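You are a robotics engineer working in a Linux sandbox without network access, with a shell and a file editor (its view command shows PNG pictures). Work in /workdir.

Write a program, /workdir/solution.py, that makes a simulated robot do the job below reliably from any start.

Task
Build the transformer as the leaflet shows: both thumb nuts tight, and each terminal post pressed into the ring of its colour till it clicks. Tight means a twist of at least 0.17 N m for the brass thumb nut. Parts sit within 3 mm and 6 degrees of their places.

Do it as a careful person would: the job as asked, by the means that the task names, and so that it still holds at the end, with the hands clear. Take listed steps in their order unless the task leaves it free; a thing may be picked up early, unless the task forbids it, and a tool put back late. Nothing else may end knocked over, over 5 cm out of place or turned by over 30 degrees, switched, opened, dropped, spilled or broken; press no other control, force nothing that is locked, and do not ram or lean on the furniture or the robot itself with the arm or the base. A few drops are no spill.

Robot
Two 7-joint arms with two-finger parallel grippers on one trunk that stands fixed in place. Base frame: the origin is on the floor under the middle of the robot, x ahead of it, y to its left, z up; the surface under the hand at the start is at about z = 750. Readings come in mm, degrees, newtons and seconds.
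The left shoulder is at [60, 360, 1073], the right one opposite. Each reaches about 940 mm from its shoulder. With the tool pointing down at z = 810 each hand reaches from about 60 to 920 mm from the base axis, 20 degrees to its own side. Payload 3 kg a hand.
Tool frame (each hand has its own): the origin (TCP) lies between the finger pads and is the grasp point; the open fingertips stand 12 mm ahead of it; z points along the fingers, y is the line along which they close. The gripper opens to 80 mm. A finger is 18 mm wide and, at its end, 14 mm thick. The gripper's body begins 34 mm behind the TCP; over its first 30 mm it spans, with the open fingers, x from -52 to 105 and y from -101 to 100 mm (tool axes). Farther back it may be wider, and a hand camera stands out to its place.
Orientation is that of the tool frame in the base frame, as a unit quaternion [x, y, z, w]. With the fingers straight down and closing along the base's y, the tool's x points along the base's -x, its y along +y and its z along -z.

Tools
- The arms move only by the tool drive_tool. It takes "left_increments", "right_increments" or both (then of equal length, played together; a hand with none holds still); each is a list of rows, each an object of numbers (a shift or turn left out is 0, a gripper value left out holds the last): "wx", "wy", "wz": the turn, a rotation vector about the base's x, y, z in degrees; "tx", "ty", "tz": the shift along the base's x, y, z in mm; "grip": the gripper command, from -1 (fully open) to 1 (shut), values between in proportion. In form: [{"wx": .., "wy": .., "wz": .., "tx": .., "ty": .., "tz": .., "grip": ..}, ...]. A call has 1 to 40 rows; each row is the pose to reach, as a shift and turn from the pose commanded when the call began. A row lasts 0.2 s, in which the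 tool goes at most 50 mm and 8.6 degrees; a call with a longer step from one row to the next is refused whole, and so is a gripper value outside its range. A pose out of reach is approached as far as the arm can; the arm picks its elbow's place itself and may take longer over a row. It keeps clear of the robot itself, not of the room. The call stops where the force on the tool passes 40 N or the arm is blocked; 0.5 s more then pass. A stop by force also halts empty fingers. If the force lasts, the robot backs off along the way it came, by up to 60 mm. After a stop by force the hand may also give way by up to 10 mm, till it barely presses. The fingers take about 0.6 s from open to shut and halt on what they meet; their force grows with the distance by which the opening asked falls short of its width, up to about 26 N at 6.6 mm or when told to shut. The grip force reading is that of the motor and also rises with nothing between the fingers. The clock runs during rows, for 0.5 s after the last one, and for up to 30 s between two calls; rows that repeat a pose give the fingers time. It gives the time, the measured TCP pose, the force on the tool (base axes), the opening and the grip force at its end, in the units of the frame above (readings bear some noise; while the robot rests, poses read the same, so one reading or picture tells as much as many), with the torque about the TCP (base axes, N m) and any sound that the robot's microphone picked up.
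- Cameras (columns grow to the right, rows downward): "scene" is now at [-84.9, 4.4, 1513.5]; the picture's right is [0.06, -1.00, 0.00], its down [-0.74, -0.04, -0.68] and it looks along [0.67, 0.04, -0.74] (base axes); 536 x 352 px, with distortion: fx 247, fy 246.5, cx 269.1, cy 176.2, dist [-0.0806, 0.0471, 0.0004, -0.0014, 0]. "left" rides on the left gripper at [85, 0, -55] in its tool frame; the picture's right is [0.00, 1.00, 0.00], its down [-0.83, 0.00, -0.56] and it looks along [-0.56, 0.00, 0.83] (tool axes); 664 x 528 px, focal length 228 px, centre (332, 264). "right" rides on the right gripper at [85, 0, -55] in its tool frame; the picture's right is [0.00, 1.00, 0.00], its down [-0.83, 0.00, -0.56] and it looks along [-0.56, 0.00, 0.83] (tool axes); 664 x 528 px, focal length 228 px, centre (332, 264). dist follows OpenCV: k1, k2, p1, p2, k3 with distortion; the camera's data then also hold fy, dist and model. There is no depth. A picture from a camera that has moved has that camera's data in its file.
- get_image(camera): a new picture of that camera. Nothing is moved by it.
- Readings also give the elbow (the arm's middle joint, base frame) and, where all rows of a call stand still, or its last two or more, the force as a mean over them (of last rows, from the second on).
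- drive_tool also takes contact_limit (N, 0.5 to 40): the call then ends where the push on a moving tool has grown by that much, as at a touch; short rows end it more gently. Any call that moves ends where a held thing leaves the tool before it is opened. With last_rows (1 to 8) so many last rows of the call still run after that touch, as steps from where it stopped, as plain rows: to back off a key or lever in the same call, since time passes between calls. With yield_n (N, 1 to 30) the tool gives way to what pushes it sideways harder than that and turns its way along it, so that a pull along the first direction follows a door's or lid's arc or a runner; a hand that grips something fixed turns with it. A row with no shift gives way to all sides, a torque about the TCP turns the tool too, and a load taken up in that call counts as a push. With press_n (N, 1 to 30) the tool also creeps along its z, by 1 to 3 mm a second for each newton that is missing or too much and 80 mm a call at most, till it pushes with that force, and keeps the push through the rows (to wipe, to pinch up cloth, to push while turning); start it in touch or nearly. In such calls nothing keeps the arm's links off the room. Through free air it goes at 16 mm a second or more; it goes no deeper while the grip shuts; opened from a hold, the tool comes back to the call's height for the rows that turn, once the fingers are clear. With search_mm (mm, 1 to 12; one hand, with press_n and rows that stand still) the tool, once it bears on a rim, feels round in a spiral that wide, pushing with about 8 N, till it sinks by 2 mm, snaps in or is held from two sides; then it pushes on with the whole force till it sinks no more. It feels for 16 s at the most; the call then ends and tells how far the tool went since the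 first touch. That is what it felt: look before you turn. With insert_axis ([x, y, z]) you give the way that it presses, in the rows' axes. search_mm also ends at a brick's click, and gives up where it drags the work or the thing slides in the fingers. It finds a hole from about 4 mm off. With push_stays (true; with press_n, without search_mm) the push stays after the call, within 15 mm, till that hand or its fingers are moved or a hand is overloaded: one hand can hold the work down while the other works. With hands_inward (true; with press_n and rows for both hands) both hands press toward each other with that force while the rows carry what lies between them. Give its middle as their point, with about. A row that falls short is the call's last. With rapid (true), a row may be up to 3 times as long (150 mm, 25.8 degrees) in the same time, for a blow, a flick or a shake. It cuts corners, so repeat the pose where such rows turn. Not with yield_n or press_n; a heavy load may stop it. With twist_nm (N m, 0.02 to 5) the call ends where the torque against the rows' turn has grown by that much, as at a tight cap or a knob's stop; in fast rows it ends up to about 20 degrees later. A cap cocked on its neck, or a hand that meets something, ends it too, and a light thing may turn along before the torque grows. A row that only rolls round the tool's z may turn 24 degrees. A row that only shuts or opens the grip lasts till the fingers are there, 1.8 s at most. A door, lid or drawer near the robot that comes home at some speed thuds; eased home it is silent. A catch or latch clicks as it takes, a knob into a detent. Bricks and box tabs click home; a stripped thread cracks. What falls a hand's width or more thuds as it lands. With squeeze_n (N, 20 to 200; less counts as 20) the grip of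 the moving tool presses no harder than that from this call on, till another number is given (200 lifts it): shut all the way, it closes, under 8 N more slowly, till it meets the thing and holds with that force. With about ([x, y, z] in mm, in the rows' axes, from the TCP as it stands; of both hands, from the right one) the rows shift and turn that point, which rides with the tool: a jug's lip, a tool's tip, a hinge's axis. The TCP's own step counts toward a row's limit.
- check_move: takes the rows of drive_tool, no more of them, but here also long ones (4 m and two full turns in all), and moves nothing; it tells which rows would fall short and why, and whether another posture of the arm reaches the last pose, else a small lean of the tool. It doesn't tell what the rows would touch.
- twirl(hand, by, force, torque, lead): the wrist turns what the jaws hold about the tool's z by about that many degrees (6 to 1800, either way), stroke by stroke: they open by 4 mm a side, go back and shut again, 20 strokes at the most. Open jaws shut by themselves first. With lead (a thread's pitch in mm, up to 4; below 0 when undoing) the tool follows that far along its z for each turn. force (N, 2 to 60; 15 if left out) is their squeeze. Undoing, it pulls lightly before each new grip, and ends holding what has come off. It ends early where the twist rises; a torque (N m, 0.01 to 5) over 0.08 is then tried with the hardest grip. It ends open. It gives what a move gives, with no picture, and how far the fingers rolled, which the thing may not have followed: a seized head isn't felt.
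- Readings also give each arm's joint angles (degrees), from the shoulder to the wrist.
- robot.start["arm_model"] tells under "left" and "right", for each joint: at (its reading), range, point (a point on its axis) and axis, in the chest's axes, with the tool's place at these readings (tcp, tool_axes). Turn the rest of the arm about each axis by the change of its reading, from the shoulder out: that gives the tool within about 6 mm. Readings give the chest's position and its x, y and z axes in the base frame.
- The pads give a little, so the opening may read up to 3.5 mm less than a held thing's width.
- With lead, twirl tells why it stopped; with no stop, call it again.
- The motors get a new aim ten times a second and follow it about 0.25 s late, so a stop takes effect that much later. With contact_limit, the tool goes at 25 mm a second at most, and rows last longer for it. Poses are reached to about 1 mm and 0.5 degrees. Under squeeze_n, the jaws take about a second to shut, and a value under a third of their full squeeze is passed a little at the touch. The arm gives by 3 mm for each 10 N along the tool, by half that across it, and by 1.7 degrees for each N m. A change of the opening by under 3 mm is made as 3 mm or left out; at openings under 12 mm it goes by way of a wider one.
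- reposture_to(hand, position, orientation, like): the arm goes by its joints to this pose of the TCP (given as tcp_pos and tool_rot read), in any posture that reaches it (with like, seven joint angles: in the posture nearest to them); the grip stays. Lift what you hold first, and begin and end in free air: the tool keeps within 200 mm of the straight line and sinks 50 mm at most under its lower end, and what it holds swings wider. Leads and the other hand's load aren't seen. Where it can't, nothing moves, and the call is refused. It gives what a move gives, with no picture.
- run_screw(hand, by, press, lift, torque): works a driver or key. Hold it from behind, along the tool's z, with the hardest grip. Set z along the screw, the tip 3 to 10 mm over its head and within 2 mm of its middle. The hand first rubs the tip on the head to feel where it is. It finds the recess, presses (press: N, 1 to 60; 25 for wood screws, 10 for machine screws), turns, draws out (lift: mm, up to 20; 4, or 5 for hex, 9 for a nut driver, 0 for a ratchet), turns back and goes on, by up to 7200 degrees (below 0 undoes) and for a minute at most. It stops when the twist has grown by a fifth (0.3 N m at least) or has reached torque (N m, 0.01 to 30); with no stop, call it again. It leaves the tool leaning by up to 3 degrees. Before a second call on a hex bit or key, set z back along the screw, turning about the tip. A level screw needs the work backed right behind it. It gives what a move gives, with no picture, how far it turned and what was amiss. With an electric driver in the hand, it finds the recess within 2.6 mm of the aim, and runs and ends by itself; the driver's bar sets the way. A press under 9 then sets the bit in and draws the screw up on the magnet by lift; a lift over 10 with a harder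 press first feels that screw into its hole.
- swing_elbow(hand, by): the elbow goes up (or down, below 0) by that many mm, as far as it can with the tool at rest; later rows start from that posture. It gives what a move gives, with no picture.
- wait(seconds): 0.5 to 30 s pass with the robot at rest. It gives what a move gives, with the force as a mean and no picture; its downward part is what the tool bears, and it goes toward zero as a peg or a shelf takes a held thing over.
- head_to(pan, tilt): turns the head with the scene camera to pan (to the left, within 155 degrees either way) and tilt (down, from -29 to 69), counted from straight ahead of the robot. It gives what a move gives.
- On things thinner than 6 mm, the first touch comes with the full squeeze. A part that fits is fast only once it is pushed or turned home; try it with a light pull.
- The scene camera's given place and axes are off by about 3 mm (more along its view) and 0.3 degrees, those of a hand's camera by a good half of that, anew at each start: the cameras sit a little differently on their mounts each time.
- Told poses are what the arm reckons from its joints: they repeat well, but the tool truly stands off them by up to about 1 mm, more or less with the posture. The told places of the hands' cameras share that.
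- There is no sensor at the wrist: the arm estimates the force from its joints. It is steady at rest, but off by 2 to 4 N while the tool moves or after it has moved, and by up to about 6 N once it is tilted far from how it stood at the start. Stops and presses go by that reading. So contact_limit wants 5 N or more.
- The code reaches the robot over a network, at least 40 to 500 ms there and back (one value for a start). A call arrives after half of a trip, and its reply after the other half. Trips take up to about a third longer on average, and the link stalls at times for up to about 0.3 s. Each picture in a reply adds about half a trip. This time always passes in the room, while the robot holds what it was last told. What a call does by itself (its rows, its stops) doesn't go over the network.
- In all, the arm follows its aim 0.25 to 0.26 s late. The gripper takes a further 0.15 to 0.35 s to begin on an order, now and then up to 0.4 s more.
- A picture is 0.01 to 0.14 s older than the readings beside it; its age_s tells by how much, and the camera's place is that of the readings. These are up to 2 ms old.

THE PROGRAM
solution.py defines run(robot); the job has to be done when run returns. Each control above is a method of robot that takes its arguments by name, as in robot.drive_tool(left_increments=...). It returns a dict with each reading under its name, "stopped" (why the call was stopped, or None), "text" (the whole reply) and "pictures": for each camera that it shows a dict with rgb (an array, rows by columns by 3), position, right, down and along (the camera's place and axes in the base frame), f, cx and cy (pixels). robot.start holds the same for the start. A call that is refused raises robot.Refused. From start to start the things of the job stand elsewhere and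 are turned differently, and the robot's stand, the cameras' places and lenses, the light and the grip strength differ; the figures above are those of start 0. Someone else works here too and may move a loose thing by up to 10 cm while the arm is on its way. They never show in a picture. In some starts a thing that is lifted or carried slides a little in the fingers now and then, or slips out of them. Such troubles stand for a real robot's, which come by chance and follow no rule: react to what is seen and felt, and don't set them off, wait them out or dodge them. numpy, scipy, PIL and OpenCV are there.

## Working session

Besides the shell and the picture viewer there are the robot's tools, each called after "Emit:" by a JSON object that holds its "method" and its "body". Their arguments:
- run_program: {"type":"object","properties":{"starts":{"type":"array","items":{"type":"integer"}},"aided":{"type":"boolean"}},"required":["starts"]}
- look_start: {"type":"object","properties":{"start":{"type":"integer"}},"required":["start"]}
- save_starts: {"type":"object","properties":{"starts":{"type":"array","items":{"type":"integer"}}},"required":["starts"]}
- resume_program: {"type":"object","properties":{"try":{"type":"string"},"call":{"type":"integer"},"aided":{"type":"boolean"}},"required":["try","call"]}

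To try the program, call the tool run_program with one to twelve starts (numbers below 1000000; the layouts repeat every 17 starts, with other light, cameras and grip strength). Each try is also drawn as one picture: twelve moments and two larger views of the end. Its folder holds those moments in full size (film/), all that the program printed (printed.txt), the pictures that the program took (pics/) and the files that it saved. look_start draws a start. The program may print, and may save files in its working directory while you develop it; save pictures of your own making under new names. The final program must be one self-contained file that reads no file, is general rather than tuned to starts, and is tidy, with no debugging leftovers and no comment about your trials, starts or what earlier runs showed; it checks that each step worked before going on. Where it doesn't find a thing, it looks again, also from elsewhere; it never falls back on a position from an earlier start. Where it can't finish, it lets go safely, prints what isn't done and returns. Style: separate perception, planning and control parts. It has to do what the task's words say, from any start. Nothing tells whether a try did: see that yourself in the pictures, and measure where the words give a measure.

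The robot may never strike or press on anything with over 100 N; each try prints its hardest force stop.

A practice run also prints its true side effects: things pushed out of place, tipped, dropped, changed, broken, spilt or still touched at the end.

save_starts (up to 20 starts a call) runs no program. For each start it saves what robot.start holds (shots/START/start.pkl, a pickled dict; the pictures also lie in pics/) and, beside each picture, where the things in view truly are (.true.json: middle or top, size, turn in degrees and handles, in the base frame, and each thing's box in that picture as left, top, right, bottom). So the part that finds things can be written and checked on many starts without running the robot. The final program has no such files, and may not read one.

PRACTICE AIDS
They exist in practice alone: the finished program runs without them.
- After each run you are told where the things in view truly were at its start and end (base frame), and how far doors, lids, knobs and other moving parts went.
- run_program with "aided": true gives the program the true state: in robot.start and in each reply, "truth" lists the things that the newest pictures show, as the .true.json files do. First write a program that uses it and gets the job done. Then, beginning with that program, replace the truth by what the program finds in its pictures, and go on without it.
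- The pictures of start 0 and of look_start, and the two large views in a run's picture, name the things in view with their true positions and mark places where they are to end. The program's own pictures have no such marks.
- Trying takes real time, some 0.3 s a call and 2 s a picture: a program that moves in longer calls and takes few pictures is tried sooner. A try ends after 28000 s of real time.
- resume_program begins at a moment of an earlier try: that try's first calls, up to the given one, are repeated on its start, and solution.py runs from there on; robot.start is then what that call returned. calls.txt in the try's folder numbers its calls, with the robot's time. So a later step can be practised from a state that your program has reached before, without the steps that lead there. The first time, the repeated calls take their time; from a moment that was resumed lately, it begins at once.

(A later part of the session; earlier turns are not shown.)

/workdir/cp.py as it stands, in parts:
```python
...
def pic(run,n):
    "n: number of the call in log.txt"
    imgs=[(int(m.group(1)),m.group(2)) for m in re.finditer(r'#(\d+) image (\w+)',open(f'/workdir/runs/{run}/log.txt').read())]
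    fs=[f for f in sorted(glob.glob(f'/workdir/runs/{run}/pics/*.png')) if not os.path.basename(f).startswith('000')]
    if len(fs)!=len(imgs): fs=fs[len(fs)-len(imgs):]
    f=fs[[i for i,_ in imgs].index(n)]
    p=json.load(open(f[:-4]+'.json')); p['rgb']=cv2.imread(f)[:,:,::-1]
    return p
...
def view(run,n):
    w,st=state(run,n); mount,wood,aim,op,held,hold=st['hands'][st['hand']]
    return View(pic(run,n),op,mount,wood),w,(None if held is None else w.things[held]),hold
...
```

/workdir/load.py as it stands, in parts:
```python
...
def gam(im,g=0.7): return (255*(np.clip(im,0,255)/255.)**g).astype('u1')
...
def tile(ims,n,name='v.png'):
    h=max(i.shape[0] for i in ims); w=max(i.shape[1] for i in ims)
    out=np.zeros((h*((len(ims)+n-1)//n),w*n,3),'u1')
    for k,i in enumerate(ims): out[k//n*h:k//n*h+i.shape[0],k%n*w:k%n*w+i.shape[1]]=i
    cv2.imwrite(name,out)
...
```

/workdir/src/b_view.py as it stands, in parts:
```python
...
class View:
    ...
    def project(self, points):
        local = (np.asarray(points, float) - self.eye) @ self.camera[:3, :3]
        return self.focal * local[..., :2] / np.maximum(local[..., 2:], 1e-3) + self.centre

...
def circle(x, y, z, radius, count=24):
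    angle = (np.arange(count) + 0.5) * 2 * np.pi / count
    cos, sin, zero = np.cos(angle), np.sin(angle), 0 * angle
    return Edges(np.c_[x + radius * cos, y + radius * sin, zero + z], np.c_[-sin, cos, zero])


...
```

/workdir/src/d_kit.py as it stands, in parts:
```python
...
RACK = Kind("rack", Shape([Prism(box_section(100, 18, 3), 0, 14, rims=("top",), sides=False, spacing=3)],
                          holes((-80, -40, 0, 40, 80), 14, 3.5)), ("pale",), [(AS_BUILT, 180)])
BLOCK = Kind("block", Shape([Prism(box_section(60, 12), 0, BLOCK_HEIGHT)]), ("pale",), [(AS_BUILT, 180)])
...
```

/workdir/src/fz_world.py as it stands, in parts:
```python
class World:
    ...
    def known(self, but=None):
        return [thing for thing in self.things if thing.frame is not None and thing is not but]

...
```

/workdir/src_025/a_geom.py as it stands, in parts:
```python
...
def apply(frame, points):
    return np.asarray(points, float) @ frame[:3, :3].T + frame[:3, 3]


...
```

Emit:
{"method": "run_program", "body": {"starts": [10,11,13,15,16,2], "aided": true}}

```text
start 10: the program ran to its end; ended at 1679 s after 830 calls; force stops 0; side effects: none; picture: runs/027_start10/film.png
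truly, at the start (base frame, mm): transformer core middle [703.0, 6.0, 820.0], turned -86.0 degrees; green spacer middle [503.0, 73.0, 755.0], turned 56.0 degrees; green spacer middle [559.0, 191.0, 755.0], turned 107.0 degrees; bare copper coil middle [684.0, 360.0, 762.0], turned -129.0 degrees; bare copper coil middle [894.0, 278.0, 762.0], turned 27.0 degrees; green spacer middle [665.0, 146.0, 755.0], turned -180.0 degrees; green spacer middle [436.0, 198.0, 755.0], turned 155.0 degrees; taped coil middle [647.0, 238.0, 760.0], turned -141.0 degrees; taped coil middle [786.0, 182.0, 760.0], turned -144.0 degrees; core yoke middle [828.0, 4.0, 758.0], turned -99.0 degrees; porcelain sleeve middle [586.0, 5.0, 757.0], turned -91.0 degrees; porcelain sleeve middle [571.0, -133.0, 757.0], turned 61.0 degrees; terminal board middle [806.0, -281.0, 766.0], turned -98.0 degrees; brass thumb nut middle [549.0, -54.0, 757.0], turned -168.0 degrees; brass thumb nut middle [777.0, -451.0, 757.0], turned 28.0 degrees; green terminal post middle [502.0, -11.0, 757.0], turned -19.0 degrees
truly, at the end (base frame, mm): transformer core middle [703.0, 6.0, 820.0], turned -87.0 degrees; green spacer middle [705.0, -29.0, 783.0], turned 94.0 degrees; green spacer middle [700.0, 41.0, 783.0], turned -177.0 degrees; bare copper coil middle [700.0, 41.0, 800.0], turned 93.0 degrees; bare copper coil middle [705.0, -29.0, 800.0], turned 94.0 degrees; green spacer middle [701.0, 41.0, 817.0], turned -177.0 degrees; green spacer middle [706.0, -29.0, 817.0], turned -87.0 degrees; taped coil middle [706.0, -29.0, 832.0], turned -87.0 degrees; taped coil middle [700.0, 40.0, 832.0], turned -87.0 degrees; core yoke middle [703.0, 6.0, 853.0], turned -86.0 degrees; porcelain sleeve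 middle [707.0, -70.0, 868.0], turned -26.0 degrees; terminal board middle [703.0, 6.0, 879.0], turned -87.0 degrees; brass thumb nut middle [698.0, 82.0, 890.0], turned 11.0 degrees; brass thumb nut middle [707.0, -70.0, 890.0], turned 122.0 degrees; green terminal post middle [704.0, -16.0, 888.0], turned -85.0 degrees; blue terminal post middle [705.0, -38.0, 888.0], turned -105.0 degrees
The transformer is built: both nuts are tight and all five posts have clicked home.

start 11: the program ran to its end; ended at 1568 s after 749 calls; force stops 0; side effects: none; picture: runs/027_start11/film.png
truly, at the start (base frame, mm): transformer core middle [704.0, -123.0, 820.0], turned -102.0 degrees; green spacer middle [653.0, 287.0, 755.0], turned -136.0 degrees; green spacer middle [533.0, 179.0, 755.0], turned 54.0 degrees; bare copper coil middle [568.0, -167.0, 762.0], turned -177.0 degrees; bare copper coil middle [524.0, 58.0, 762.0], turned 27.0 degrees; green spacer middle [634.0, 105.0, 755.0], turned -140.0 degrees; green spacer middle [615.0, 199.0, 755.0], turned 102.0 degrees; taped coil middle [752.0, 191.0, 760.0], turned -170.0 degrees; taped coil middle [770.0, 62.0, 760.0], turned 133.0 degrees; core yoke middle [494.0, -38.0, 758.0], turned 15.0 degrees; porcelain sleeve middle [588.0, -347.0, 757.0], turned -31.0 degrees; porcelain sleeve middle [759.0, -570.0, 757.0], turned 173.0 degrees; terminal board middle [728.0, -380.0, 766.0], turned -90.0 degrees; brass thumb nut middle [797.0, -289.0, 757.0], turned 27.0 degrees; brass thumb nut middle [559.0, -498.0, 757.0], turned -67.0 degrees; green terminal post middle [680.0, -365.0, 757.0], turned 85.0 degrees
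truly, at the end (base frame, mm): transformer core middle [704.0, -123.0, 820.0], turned -102.0 degrees; green spacer middle [697.0, -157.0, 817.0], turned 78.0 degrees; green spacer middle [697.0, -158.0, 783.0], turned 168.0 degrees; bare copper coil middle [711.0, -89.0, 800.0], turned 78.0 degrees; bare copper coil middle [697.0, -158.0, 800.0], turned 78.0 degrees; green spacer middle [711.0, -89.0, 783.0], turned 79.0 degrees; green spacer middle [711.0, -89.0, 817.0], turned 78.0 degrees; taped coil middle [711.0, -89.0, 832.0], turned 78.0 degrees; taped coil middle [697.0, -158.0, 832.0], turned 168.0 degrees; core yoke middle [704.0, -123.0, 853.0], turned 78.0 degrees; porcelain sleeve middle [689.0, -197.0, 868.0], turned -88.0 degrees; terminal board middle [704.0, -124.0, 879.0], turned -102.0 degrees; brass thumb nut middle [719.0, -49.0, 890.0], turned 45.0 degrees; brass thumb nut middle [688.0, -197.0, 890.0], turned -6.0 degrees; green terminal post middle [675.0, -370.0, 757.0], turned 180.0 degrees; black terminal post middle [713.0, -81.0, 888.0], turned -73.0 degrees
Stopped: the right hand met something 4 mm short of its aim. Not done: put on the green post; put on the blue post

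start 13: the program ran to its end; ended at 1721 s after 761 calls; force stops 0; side effects: none; picture: runs/027_start13/film.png
truly, at the start (base frame, mm): transformer core middle [689.0, 19.0, 820.0], turned -93.0 degrees; green spacer middle [534.0, 13.0, 755.0], turned -176.0 degrees; green spacer middle [812.0, 288.0, 755.0], turned -111.0 degrees; bare copper coil middle [626.0, 222.0, 762.0], turned -97.0 degrees; bare copper coil middle [811.0, 425.0, 762.0], turned 164.0 degrees; green spacer middle [590.0, 109.0, 755.0], turned -14.0 degrees; green spacer middle [793.0, 189.0, 755.0], turned 90.0 degrees; taped coil middle [660.0, 394.0, 760.0], turned 85.0 degrees; taped coil middle [510.0, 189.0, 760.0], turned 84.0 degrees; core yoke middle [789.0, 9.0, 758.0], turned -87.0 degrees; porcelain sleeve middle [606.0, -17.0, 757.0], turned -177.0 degrees; porcelain sleeve middle [837.0, -194.0, 757.0], turned -72.0 degrees; terminal board middle [760.0, -206.0, 766.0], turned -89.0 degrees; brass thumb nut middle [548.0, -128.0, 757.0], turned 165.0 degrees; brass thumb nut middle [482.0, -82.0, 757.0], turned 93.0 degrees; green terminal post middle [647.0, 155.0, 757.0], turned 169.0 degrees
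truly, at the end (base frame, mm): transformer core middle [689.0, 19.0, 820.0], turned -93.0 degrees; green spacer middle [687.0, -15.0, 817.0], turned 176.0 degrees; green spacer middle [691.0, 55.0, 783.0], turned 177.0 degrees; bare copper coil middle [687.0, -15.0, 800.0], turned -3.0 degrees; bare copper coil middle [690.0, 54.0, 800.0], turned 87.0 degrees; green spacer middle [687.0, -16.0, 783.0], turned 87.0 degrees; green spacer middle [691.0, 54.0, 817.0], turned -4.0 degrees; taped coil middle [691.0, 54.0, 832.0], turned -3.0 degrees; taped coil middle [687.0, -16.0, 832.0], turned -4.0 degrees; core yoke middle [689.0, 19.0, 853.0], turned -94.0 degrees; porcelain sleeve middle [685.0, -57.0, 868.0], turned -24.0 degrees; terminal board middle [689.0, 20.0, 879.0], turned -93.0 degrees; brass thumb nut middle [693.0, 95.0, 890.0], turned 75.0 degrees; brass thumb nut middle [684.0, -57.0, 890.0], turned 138.0 degrees; green terminal post middle [688.0, -2.0, 888.0], turned 17.0 degrees; black terminal post middle [692.0, 64.0, 888.0], turned 99.0 degrees
The transformer is built: both nuts are tight and all five posts have clicked home.

start 15: the program ran to its end; ended at 928 s after 620 calls; force stops 0; side effects: none; picture: runs/027_start15/film.png
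truly, at the start (base frame, mm): transformer core middle [648.0, -130.0, 820.0], turned -90.0 degrees; green spacer middle [483.0, -268.0, 755.0], turned 73.0 degrees; green spacer middle [786.0, 140.0, 755.0], turned 153.0 degrees; bare copper coil middle [561.0, 20.0, 762.0], turned -104.0 degrees; bare copper coil middle [680.0, 261.0, 762.0], turned 60.0 degrees; green spacer middle [479.0, 95.0, 755.0], turned 39.0 degrees; green spacer middle [767.0, 55.0, 755.0], turned 81.0 degrees; taped coil middle [694.0, 25.0, 760.0], turned -1.0 degrees; taped coil middle [686.0, 109.0, 760.0], turned 176.0 degrees; core yoke middle [763.0, -122.0, 758.0], turned -93.0 degrees; porcelain sleeve middle [519.0, -355.0, 757.0], turned -140.0 degrees; porcelain sleeve middle [586.0, -535.0, 757.0], turned 74.0 degrees; terminal board middle [734.0, -380.0, 766.0], turned -101.0 degrees; brass thumb nut middle [543.0, -550.0, 757.0], turned 102.0 degrees; brass thumb nut middle [771.0, -252.0, 757.0], turned 81.0 degrees; green terminal post middle [530.0, -113.0, 757.0], turned -159.0 degrees
truly, at the end (base frame, mm): transformer core middle [648.0, -130.0, 820.0], turned -90.0 degrees; green spacer middle [649.0, -164.0, 817.0], turned 90.0 degrees; green spacer middle [648.0, -95.0, 783.0], turned 180.0 degrees; bare copper coil middle [648.0, -165.0, 800.0], turned -180.0 degrees; bare copper coil middle [648.0, -94.0, 800.0], turned 0.0 degrees; green spacer middle [648.0, -164.0, 783.0], turned 180.0 degrees; green spacer middle [649.0, -95.0, 817.0], turned 0.0 degrees; taped coil middle [648.0, -165.0, 832.0], turned 0.0 degrees; taped coil middle [649.0, -95.0, 832.0], turned 90.0 degrees; core yoke middle [648.0, -130.0, 853.0], turned 90.0 degrees; porcelain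 sleeve middle [647.0, -206.0, 868.0], turned -71.0 degrees; porcelain sleeve middle [649.0, -54.0, 868.0], turned -172.0 degrees; terminal board middle [645.0, -129.0, 887.0], turned -93.0 degrees; brass thumb nut middle [543.0, -550.0, 757.0], turned 102.0 degrees; brass thumb nut middle [564.0, 51.0, 757.0], turned -150.0 degrees; green terminal post middle [530.0, -113.0, 757.0], turned -159.0 degrees
Stopped: the core is not to be seen. Not done: find the core; put on the left nut at 133 mm; put on the right nut at 133 mm; turn down the right nut at 133 mm; tighten the left nut at 133 mm; tighten the right nut at 133 mm; put the posts into their rings

start 16: the program ran to its end; ended at 1762 s after 837 calls; force stops 0; side effects: none; picture: runs/027_start16/film.png
truly, at the start (base frame, mm): transformer core middle [698.0, -30.0, 820.0], turned -90.0 degrees; green spacer middle [546.0, -155.0, 755.0], turned 61.0 degrees; green spacer middle [744.0, 232.0, 755.0], turned -39.0 degrees; bare copper coil middle [650.0, 377.0, 762.0], turned 67.0 degrees; bare copper coil middle [811.0, 313.0, 762.0], turned 107.0 degrees; green spacer middle [487.0, 345.0, 755.0], turned -17.0 degrees; green spacer middle [784.0, 115.0, 755.0], turned -36.0 degrees; taped coil middle [505.0, 157.0, 760.0], turned -65.0 degrees; taped coil middle [628.0, 177.0, 760.0], turned 148.0 degrees; core yoke middle [537.0, 16.0, 758.0], turned 153.0 degrees; porcelain sleeve middle [542.0, -446.0, 757.0], turned 2.0 degrees; porcelain sleeve middle [638.0, -319.0, 757.0], turned 78.0 degrees; terminal board middle [768.0, -277.0, 766.0], turned -88.0 degrees; brass thumb nut middle [621.0, -253.0, 757.0], turned 135.0 degrees; brass thumb nut middle [636.0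, -188.0, 757.0], turned 155.0 degrees; green terminal post middle [597.0, -73.0, 757.0], turned -102.0 degrees
truly, at the end (base frame, mm): transformer core middle [698.0, -30.0, 820.0], turned -89.0 degrees; green spacer middle [699.0, -66.0, 783.0], turned -179.0 degrees; green spacer middle [699.0, 4.0, 817.0], turned 1.0 degrees; bare copper coil middle [699.0, -66.0, 800.0], turned 91.0 degrees; bare copper coil middle [698.0, 4.0, 800.0], turned 0.0 degrees; green spacer middle [699.0, -65.0, 817.0], turned 91.0 degrees; green spacer middle [698.0, 4.0, 783.0], turned 0.0 degrees; taped coil middle [699.0, 4.0, 832.0], turned 1.0 degrees; taped coil middle [699.0, -65.0, 832.0], turned -90.0 degrees; core yoke middle [699.0, -30.0, 853.0], turned 90.0 degrees; porcelain sleeve middle [700.0, -106.0, 868.0], turned 78.0 degrees; terminal board middle [699.0, -31.0, 879.0], turned 91.0 degrees; brass thumb nut middle [699.0, -106.0, 890.0], turned -145.0 degrees; brass thumb nut middle [698.0, 46.0, 890.0], turned 19.0 degrees; green terminal post middle [597.0, -73.0, 757.0], turned -102.0 degrees; black terminal post middle [628.0, -400.0, 757.0], turned 139.0 degrees
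Stopped: the colours of the board's rings are not to be made out. Not done: put the posts into their rings

start 2: the program ran to its end; ended at 1577 s after 722 calls; force stops 0; side effects: none; picture: runs/027_start2/film.png
truly, at the start (base frame, mm): transformer core middle [645.0, 17.0, 820.0], turned -97.0 degrees; green spacer middle [523.0, 65.0, 755.0], turned -45.0 degrees; green spacer middle [464.0, 261.0, 755.0], turned -53.0 degrees; bare copper coil middle [640.0, 342.0, 762.0], turned 124.0 degrees; bare copper coil middle [882.0, 284.0, 762.0], turned 31.0 degrees; green spacer middle [671.0, 426.0, 755.0], turned 68.0 degrees; green spacer middle [704.0, 191.0, 755.0], turned -73.0 degrees; taped coil middle [532.0, 367.0, 760.0], turned 128.0 degrees; taped coil middle [529.0, 161.0, 760.0], turned 56.0 degrees; core yoke middle [752.0, 31.0, 758.0], turned -89.0 degrees; porcelain sleeve middle [604.0, 179.0, 757.0], turned 94.0 degrees; porcelain sleeve middle [465.0, -43.0, 757.0], turned -96.0 degrees; terminal board middle [728.0, -230.0, 766.0], turned -90.0 degrees; brass thumb nut middle [794.0, -350.0, 757.0], turned 99.0 degrees; brass thumb nut middle [484.0, -237.0, 757.0], turned -104.0 degrees; green terminal post middle [743.0, -94.0, 757.0], turned -170.0 degrees
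truly, at the end (base frame, mm): transformer core middle [644.0, 17.0, 820.0], turned -97.0 degrees; green spacer middle [641.0, -18.0, 783.0], turned -7.0 degrees; green spacer middle [641.0, -18.0, 817.0], turned -7.0 degrees; bare copper coil middle [648.0, 52.0, 800.0], turned -7.0 degrees; bare copper coil middle [640.0, -18.0, 800.0], turned -97.0 degrees; green spacer middle [649.0, 52.0, 817.0], turned 83.0 degrees; green spacer middle [649.0, 52.0, 783.0], turned 173.0 degrees; taped coil middle [640.0, -17.0, 832.0], turned -97.0 degrees; taped coil middle [648.0, 51.0, 832.0], turned 83.0 degrees; core yoke middle [644.0, 18.0, 853.0], turned -97.0 degrees; porcelain sleeve middle [635.0, -59.0, 868.0], turned 1.0 degrees; terminal board middle [644.0, 17.0, 879.0], turned -97.0 degrees; brass thumb nut middle [654.0, 93.0, 890.0], turned 124.0 degrees; brass thumb nut middle [635.0, -58.0, 890.0], turned 13.0 degrees; black terminal post middle [650.0, 61.0, 888.0], turned -71.0 degrees; blue terminal post middle [639.0, -27.0, 888.0], turned -52.0 degrees
The transformer is built: both nuts are tight and all five posts have clicked home.
```

```bash
cd /workdir; echo == 16; sed -n '/ADVANCE after #[0-9]* the board/,/the left nut/p' runs/027_start16/log.txt | grep -v -E "^  #[0-9]+ t" | cut -c1-150 | head -50; echo == 15;  sed -n '/ADVANCE after #[0-9]* the board/,$p' runs/027_start15/log.txt | grep -v -E "^  #[0-9]+ t.*op [0-9.]+ $" | cut -c1-170 | head -70
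```

```text
== 16
ADVANCE after #418 the board
TAKE right board [ 768.4 -277.   762. ] -88.4 yaw0 l0.0 s0.0 r0.0 a0 g7 
  #421 image right
 follow board 121 True q0.85 [ 768.4 -277.2  762. ] -88.4 rest0 TRUE[-0.4  0.2  0. ] tilt0
 settled err [ 0.4 -0.   0. ] off [0. 0. 0.]
OVER x0 yaw0
STRESS drop board
TROUBLE the held thing left the tool
CLEAR [ 679.7 -100.4  915.3]
  #433 image right
 block
 review missing ['rack'] 
  #438 image left
 block
 review missing ['rack'] 
  #443 image right
 block
 review missing ['rack'] 
ADVANCE after #443 the board
TAKE right board [ 743.2 -182.6  750. ] 61.2 yaw180 l0 s0 r0 a0 g7 
  #446 image right
 follow board 121 True q0.75 [ 743.6 -182.6  750. ] 61.1 rest0 TILTED10 TRUE[-0.6  0.6 -0.1] tilt170
 settled err [-0.2  0.1 -0.3] off [-0.4  0.5 -0.1]
DOWN [540. 125. 750.] 0.0
  #457 image right
 follow board 151 True q0.77 [540.2 121.9 750. ] -0.4 rest0 TRUE[-0.2  1.1  0. ] tilt180
ADVANCE after #457 the board
TAKE right board [540.2 121.9 750. ] -0.4 yaw0 l0.0 s0.0 r0.0 a0 g7 
  #461 image right
 follow board 121 True q0.76 [540.  122.9 750. ] -0.4 rest0 TRUE[-0.   0.1  0. ] tilt180
 settled err [ 0.6 -0.5 -0.2] off [0. 0. 0.]
OVER x0 yaw0
  #467 image right
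 hold q0.58 [-0.7  0.  14.1] d[-0.1  0.   0.8] [-0.  -0.  -0.4] TRUE[-0.6  0.5  1.2] tilt180
 core True q0.81 [698.7 -30.2 750. ] -90.3
 settled err [-0.2 -0.6  0.2] off [-0.5  0.4  0.5]
 height 130.0 (seat 125.0 entry 141.0)
 height 130.0 (seat 125.0 entry 141.0)
 height 125.1 (seat 125.0 entry 141.0)
 height 125.1 (seat 125.0 entry 141.0)
ADVANCE after #479 the left nut at 133 mm
== 15
ADVANCE after #393 the board
TAKE right board [ 734.1 -379.1  762. ] -101.4 yaw0 l0.0 s0.0 r0.0 a0 g7 
  #396 image right
 follow board 121 True q0.87 [ 734.5 -379.3  762. ] -101.5 rest0 TRUE[-0.5 -0.7  0. ] tilt0
 settled err [-0.3 -0.5  0.4] off [-0.4 -0.3 -0.4]
OVER x0 yaw0
STRESS drop board
TROUBLE the held thing left the tool
CLEAR [ 628.7 -192.5  915.5]
  #410 image right
 block
 review missing [] OFF[('terminal board', [703.0, -248.0, 764.0], 174)]
ADVANCE after #410 the board
TAKE right board [ 695.4 -274.3  750. ] -120.2 yaw0 l0.0 s0.0 r0.0 a10 g7 
  #413 image right
 follow board 121 False q0.62 [ 695.4 -274.3  750. ] -120.2 rest0 TRUE[ 7.6 26.3 10. ] tilt174
 follow board 220 False q0.62 [ 695.4 -274.3  750. ] -120.2 rest0 TRUE[ 7.6 26.3 10. ] tilt174
TROUBLE the board is not where it was
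CLEAR [ 695.4 -274.3  754. ]
  #419 image right
 block
 review missing [] 
ADVANCE after #419 the board
TAKE right board [ 700.6 -247.8  750.7] -127.1 yaw180 l-15 s10 r0 a20.0 g7 
  #422 image right
 follow board 121 True q0.70 [ 703.1 -247.2  750. ] -126.4 rest0 TILTED6 TRUE[-0.1 -0.8  0.3] tilt174
 settled err [-0.3  0.  -0.1] off [0. 0. 0.]
DOWN [615. 100. 750.] 150.0
  #432 image right
 follow board 151 True q0.75 [617.2  99.1 750. ] 148.4 rest0 TRUE[-0.2 -0.1  0. ] tilt180
ADVANCE after #432 the board
TAKE right board [617.2  99.1 750. ] 148.4 yaw0 l0.0 s0.0 r0.0 a0 g7 
  #436 image right
 follow board 121 True q0.75 [616.6  99.4 750. ] 148.6 rest0 TRUE[ 0.4 -0.4  0. ] tilt180
 settled err [-0.2  0.2 -0.3] off [0. 0. 0.]
OVER x0 yaw0
  #442 image right
 hold q0.55 [-0.5  0.1 13.5] d[-0.2  0.1  0.3] [-0.  0.  0.] TRUE[ 0.  -0.9  0.1] tilt180
 core True q0.84 [ 648.2 -129.4  750. ] -90.2
 settled err [-0.4  0.6 -0.3] off [-0.3  0.4  0.2]
 height 129.9 (seat 125.0 entry 141.0)
 height 129.9 (seat 125.0 entry 141.0)
 height 125.0 (seat 125.0 entry 141.0)
 height 125.0 (seat 125.0 entry 141.0)
ADVANCE after #454 the left nut at 133 mm
TAKE right nut [ 770.  -250.8  750. ] 1.2 yaw165 l0.0 s0.0 r0.0 a0 g7 
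  #457 image right
 follow nut 43 True q0.76 [ 770.8 -250.7  750. ] 0.8 rest0 TRUE[ 0.2 -1.3  0. ] tilt0
 settled err [0.1 0.1 0. ] off [0. 0. 0.]
OVER x-76.0 yaw150
STRESS drop nut
TROUBLE the held thing left the tool
CLEAR [ 759.  -174.8  854.7]
  #469 image right
 block
 review missing [] OFF[('terminal board', [645.0, -129.0, 887.0], 173)]
ADVANCE after #469 the left nut at 133 mm
TAKE right nut [ 769.5 -249.8  750. ] 0.5 yaw165 l0.0 s0.0 r0.0 a0 g7 
  #472 image right
 follow nut 43 True q0.82 [ 769.3 -249.9  750. ] 0.4 rest0 TRUE[ 0.7 -1.1  0. ] tilt0
 settled err [ 0.4  0.6 -0.1] off [ 0.4 -0.7  0.2]
OVER x-76.0 yaw150
  #480 image right
 hold q0.83 [ 0.3  0.  14.5] d[ 0.1  0.  -0.4] [-0. -0. -0.] TRUE[1.1 0.1 0. ] tilt0
 core False q0.30 [ 648.2 -129.4  750. ] -90.2
TROUBLE the core is not where it was
CLEAR [ 648.2 -129.4  753.2]
DOWN [565.  50. 750.] 120.0
  #488 image right
 follow nut 73 True q0.91 [564.9  51.4 750. ] 120.4 rest0 TRUE[-0.9 -0.4  0. ] tilt0
```

```bash
cd /workdir && echo == 11; sed -n '/ADVANCE after #[0-9]* the green post/,$p' runs/027_start11/log.txt | grep -E "TAKE|follow|TROUBLE|image" | cut -c1-150 | head -30; for s in 10 13 2; do echo == $s; ./ev 027_start$s | head -30; done
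```

```text
== 11
  #572 image left
  #574 image left
  #576 image left
  #578 image left
  #581 image right
  #583 image right
  #585 image right
  #587 image right
TAKE right green post [ 673.8 -365.5  750. ] 88.5 yaw180 l-30 s-15 r-12 a0 g7 
  #591 image right
 follow green post 50 True q0.82 [ 673.8 -366.1  750. ] 85.0 rest0 TRUE[-0.4  1.1 -0.2] tilt90
TROUBLE the right hand met something 4 mm short of its aim
  #599 image right
TAKE right green post [ 673.8 -366.1  750. ] 85.0 yaw0 l-42 s15 r12 a0 g7 
  #602 image right
 follow green post 50 True q0.76 [ 674.1 -365.6  750. ] 85.3 rest0 TRUE[-0.7  0.6 -0.2] tilt90
TROUBLE the right hand met something 5 mm short of its aim
  #610 image right
TAKE right green post [ 673.6 -366.1  750. ] 82.7 yaw0 l-42 s-15 r12 a0 g7 
  #613 image right
 follow green post 50 True q0.84 [ 674.8 -365.2  750. ] 84.1 rest0 TRUE[-0.3  0.1 -0.2] tilt90
TROUBLE the right hand met something 5 mm short of its aim
  #621 image right
TAKE right green post [ 673.6 -365.5  750. ] 82.1 yaw0 l-42 s15 r12 a0 g7 
  #624 image right
 follow green post 50 True q0.78 [ 674.4 -365.3  750. ] 85.7 rest0 TRUE[-0.   0.3 -0.2] tilt90
TROUBLE the right hand met something 4 mm short of its aim
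  #633 image right
TAKE right green post [ 673.9 -365.6  750. ] 78.6 yaw180 l28 s15 r-12 a0 g7 
  #636 image right
== 10
SURVEY missing []
 core False q0.23 [844.7 3.9 750. ] -83.3
STRESS drop spacer
STRESS drop copper coil
STRESS drop taped coil
 follow yoke 147 True q0.83 [799.1 139. 750. ] 96.8 rest0 TILTED7 TRUE[-0.1 -2. -9.4] tilt0
 follow yoke 117 True q0.78 [799.1 138. 750. ] 97.3 rest0 TILTED3 TRUE[-0.1 -1. -4.1] tilt0
STRESS drop sleeve
STRESS drop board
STRESS drop nut
 follow nut 43 True q0.51 [ 708.3 -426.1 750. ] -0.2 rest1 TRUE[-0.3 1.1 0. ] tilt0
 resists False
STRESS drop black post
STRESS drop yellow post
STRESS drop green post
== 13
SURVEY missing []
STRESS drop copper coil
STRESS drop spacer
 follow yoke 117 True q0.82 [788.1 14.1 753.8] 93.4 rest0 TILTED2 TRUE[ 0.9 -5.1 -6.2] tilt0
 follow yoke 117 True q0.82 [788.4 13.5 753.1] 93.5 rest0 TILTED2 TRUE[ 0.6 -4.5 -5.5] tilt0
STRESS drop yoke
 review missing [] OFF[('green terminal post', [610.0, 168.0, 758.0], 90)]
STRESS drop board
 review missing [] OFF[('green terminal post', [610.0, 168.0, 758.0], 90)]
 follow board 121 True q0.81 [ 774.3 -135.2 750. ] -128.8 rest0 TILTED7 TRUE[ 0.7 -1.8 0.3] tilt7
STRESS drop nut
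 review missing [] OFF[('green terminal post', [610.0, 168.0, 758.0], 90)]
 #403 t724 l 16r [519.8 -59.3 810.5] F [-0.1 0.4 0. ] op 0.0 STOP stopped in row 4 (left hand): the held thing left the tool
TROUBLE the left arm was stopped: stopped in row 4 (left hand): the held thing left the tool; the commanded pose is now the measured one
 review missing [] OFF[('green terminal post', [610.0, 168.0, 758.0], 90)]
 #418 t742 l 15r [521.1 -34.8 795.5] F [ 0.4 -1.2 -2.1] op 0.0 STOP stopped in row 4 (left hand): the held thing left the tool
TROUBLE the left arm was stopped: stopped in row 4 (left hand): the held thing left the tool; the commanded pose is now the measured one
 review missing [] OFF[('green terminal post', [610.0, 168.0, 758.0], 90)]
STRESS drop nut
 review missing [] OFF[('green terminal post', [610.0, 168.0, 758.0], 90)]
 resists False
TROUBLE the right hand met something 11 mm short of its aim
 review missing [] OFF[('green terminal post', [610.0, 168.0, 758.0], 90)]
TROUBLE the right hand met something 13 mm short of its aim
 review missing [] OFF[('green terminal post', [610.0, 168.0, 758.0], 90)]
TROUBLE the right hand met something 12 mm short of its aim
 review missing [] OFF[('green terminal post', [610.0, 168.0, 758.0], 90)]
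== 2
SURVEY core q0.46 missing []
 follow yoke 117 True q0.77 [752. 32.2 750. ] 92.0 rest0 TILTED7 TRUE[ 0. -1.2 -2.6] tilt0
 follow yoke 117 True q0.84 [737.6 135.8 750. ] 80.9 rest0 TILTED3 TRUE[-0.6 -0.8 -4.1] tilt0
 follow yoke 117 True q0.81 [737.3 135.6 750. ] 80.9 rest0 TILTED2 TRUE[-0.3 -0.6 -3.6] tilt0
STRESS drop yoke
 follow yoke 117 True q0.79 [722.9 160.6 750.7] 81.5 rest0 TILTED2 TRUE[-0.9 -2.6 -3.7] tilt0
 follow yoke 117 True q0.80 [722.9 161.1 751.4] 81.5 rest0 TILTED2 TRUE[-0.9 -3.1 -4.3] tilt0
STRESS drop sleeve
STRESS drop board
STRESS drop nut
 resists False
STRESS drop red post
```

```bash
cd /workdir && export OMP_NUM_THREADS=1; sed -n '/#448 /,/#469 /p' runs/027_start15/log.txt | cut -c1-140; grep -B8 "met something 1[123]" runs/027_start13/log.txt | grep -E "TAKE|image|follow|STOP|PRESS|OVER" | cut -c1-150 | head -20; sed -n '/#591 /,/#599 /p' runs/027_start11/log.txt | cut -c1-170
```

```text
  #448 t745 r 2r {'contact_limit': 14.0} [ 648.6 -130.3  908.6] F [0.5 0.7 0.3] op 47.5 
  #449 t746 r 1r  [ 648.9 -129.2  914.3] F [ 0.6  0.2 -1.4] op 47.5 
  #450 t747 r 2r {'contact_limit': 14.0} [ 647.9 -129.3  908.2] F [1.1 0.  0. ] op 47.5 
 settled err [-0.4  0.6 -0.3] off [-0.3  0.4  0.2]
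  #451 t749 r 10r {'contact_limit': 14.0} [ 648.2 -129.6  893.4] F [-0.2  0.3 -0.1] op 47.5 
 height 129.9 (seat 125.0 entry 141.0)
 height 129.9 (seat 125.0 entry 141.0)
  #452 t750 r 1r {'contact_limit': 14.0} [ 648.5 -129.5  888.5] F [-0.4  0.3 -0.1] op 47.5 
 height 125.0 (seat 125.0 entry 141.0)
 height 125.0 (seat 125.0 entry 141.0)
  #453 t751 r 1r  [ 648.5 -129.5  888.4] F [-0.6  0.4  0.8] op 57.4 
  #454 t753 r 4r  [ 648.2 -129.4  943.2] F [ 0.5  0.6 -1.2] op 57.4 
ADVANCE after #454 the left nut at 133 mm
TAKE right nut [ 770.  -250.8  750. ] 1.2 yaw165 l0.0 s0.0 r0.0 a0 g7 
  #456 t758 r 16r  [ 770.5 -250.7  819.9] F [0.8 0.6 1.4] op 38.4 
  #457 image right
 follow nut 43 True q0.76 [ 770.8 -250.7  750. ] 0.8 rest0 TRUE[ 0.2 -1.3  0. ] tilt0
  #458 t759 r 2r  [ 770.7 -251.   794.9] F [ 1.1 -0.7 -1.5] op 38.4 
  #459 t761 r 6r {'contact_limit': 14.0} [ 770.9 -250.6  765. ] F [-1.1 -0.1  0.5] op 38.4 
 settled err [0.1 0.1 0. ] off [0. 0. 0.]
  #460 t762 r 1r  [ 771.  -250.6  765.1] F [-0.8  0.   0.4] op 23.9 
OVER x-76.0 yaw150
STRESS drop nut
  #462 t765 r 7r  [ 759.1 -175.2  854.8] F [ 0.4 -1.2  0.1] op 38.0 
  #463 t767 r 1r  [ 759.  -174.8  854.7] F [ 0.3 -1.1  0.1] op 0.0 
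TROUBLE the held thing left the tool
CLEAR [ 759.  -174.8  854.7]
  #464 t767 r 1r  [ 758.  -173.3  854.5] F [ 0.7 -2.3  0.3] op 0.0 
  #465 t769 r 1r  [ 759.1 -173.7  854.8] F [ 0.7 -1.5  0.2] op 39.1 
  #466 t770 r 6r  [ 758.4 -173.6  909.5] F [-1.5  0.3 -1.7] op 39.1 
  #468 t773 r 5r  [ 683.3 -129.3  959.9] F [-0.7 -1.1 -0.5] op 79.4 
  #469 image right
  #546 image right
 follow black post 50 True q0.86 [ 556.  -368.8  750. ] 176.8 rest0 TRUE[-1.   0.1 -0.2] tilt90
TAKE right black post [ 555.5 -368.   750. ] 173.4 yaw180 l-50.0 s0.0 r0.0 a0.0 g7.0 
  #560 image right
 follow black post 50 True q0.82 [ 556. -369.  750.] 176.5 rest0 TRUE[-1.   0.3 -0.2] tilt90
TAKE right black post [ 555.4 -367.7  750. ] 172.9 yaw180 l-50.0 s0.0 r0.0 a0.0 g7.0 
  #574 image right
 follow black post 50 True q0.82 [ 555.8 -369.   750. ] 176.5 rest0 TRUE[-0.8  0.3 -0.2] tilt90
  #591 image right
 follow green post 50 True q0.82 [ 673.8 -366.1  750. ] 85.0 rest0 TRUE[-0.4  1.1 -0.2] tilt90
  #592 t1310 r 2r  [ 675.  -364.8  802.4] F [-0.5  0.   1. ] op 33.5 
  #593 t1312 r 6r {'contact_limit': 14.0} [ 675.7 -364.5  776.6] F [-4.4  1.1 10.9] op 34.0 
TROUBLE the right hand met something 4 mm short of its aim
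CLEAR [ 675.7 -364.5  776.6]
  #594 t1313 r 1r  [ 675.8 -364.4  777. ] F [-1.6  1.2  3.6] op 33.5 
  #595 t1314 r 1r  [ 675.8 -364.4  777. ] F [-1.6  1.2  3.1] op 33.5 
  #596 t1316 r 6r  [ 676.1 -364.6  832.4] F [-1.3  0.9  0. ] op 33.5 
  #598 t1320 r 17r  [ 600.4 -319.2  960.5] F [1.  1.8 1.6] op 79.9 
  #599 image right
```

```bash
cd /workdir && export OMP_NUM_THREADS=1; python3 - <<'E'
from cp import *
def over(r,n,box=(150,60,514,400)):
    v,w,_,_=view(r,n); p=pic(r,n); im=gam(p['rgb'][:,:,::-1]).copy(); z=1.2
    im=cv2.resize(im,None,fx=z,fy=z,interpolation=cv2.INTER_CUBIC)
    for t in w.known()+w.fixtures:
        if t.kind in (RACK,BLOCK):
            for x,y in v.project(apply(t.frame,t.kind.shape.prisms[0].rims.points)): cv2.circle(im,(int(x*z),int(y*z)),1,(255,0,0),-1)
    return im[int(box[1]*z):int(box[1]*z)+408,int(box[0]*z):int(box[0]*z)+437][::-1,::-1]
tile([over(*a) for a in (('027_start15',436),('027_start15',457),('027_start15',469),('027_start11',591),('027_start11',599),('027_start11',602),('027_start13',546),('027_start13',560),('027_start16',446))],3)
E
sed -n '/#546 /,/#556 /p' runs/027_start13/log.txt | cut -c1-170
```

```text
  #546 image right
 follow black post 50 True q0.86 [ 556.  -368.8  750. ] 176.8 rest0 TRUE[-1.   0.1 -0.2] tilt90
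  #547 t1336 r 2r  [ 552.7 -368.6  795.8] F [-0.5 -2.  -0.2] op 28.3 
  #548 t1338 r 6r {'contact_limit': 14.0} [ 553.  -369.1  777.3] F [ 1.6 -1.5 -0.5] op 28.3 
TROUBLE the right hand met something 11 mm short of its aim
CLEAR [ 553.  -369.1  777.3]
  #549 t1339 r 1r  [ 553.4 -369.1  787.9] F [ 0.5 -1.5 -2.3] op 28.3 
  #550 t1340 r 1r  [ 553.3 -369.   787.8] F [ 0.4 -1.3 -2.2] op 28.3 
  #551 t1342 r 6r  [ 553.1 -369.2  843.2] F [ 0.9 -1.6 -1.8] op 28.3 
  #553 t1348 r 22r  [ 497.9 -400.8  912.8] F [-0.6 -0.6 -1.7] op 80.1 
  #554 t1349 r 3r  [ 493.2 -404.1  960.4] F [-1.1 -2.5 -1.6] op 80.1 
  #555 t1351 r swing_elbow {'by': 200} [ 493.6 -403.7  960.5] F [ 0.  -1.5 -1.8] op 80.1 
  #556 image right
```

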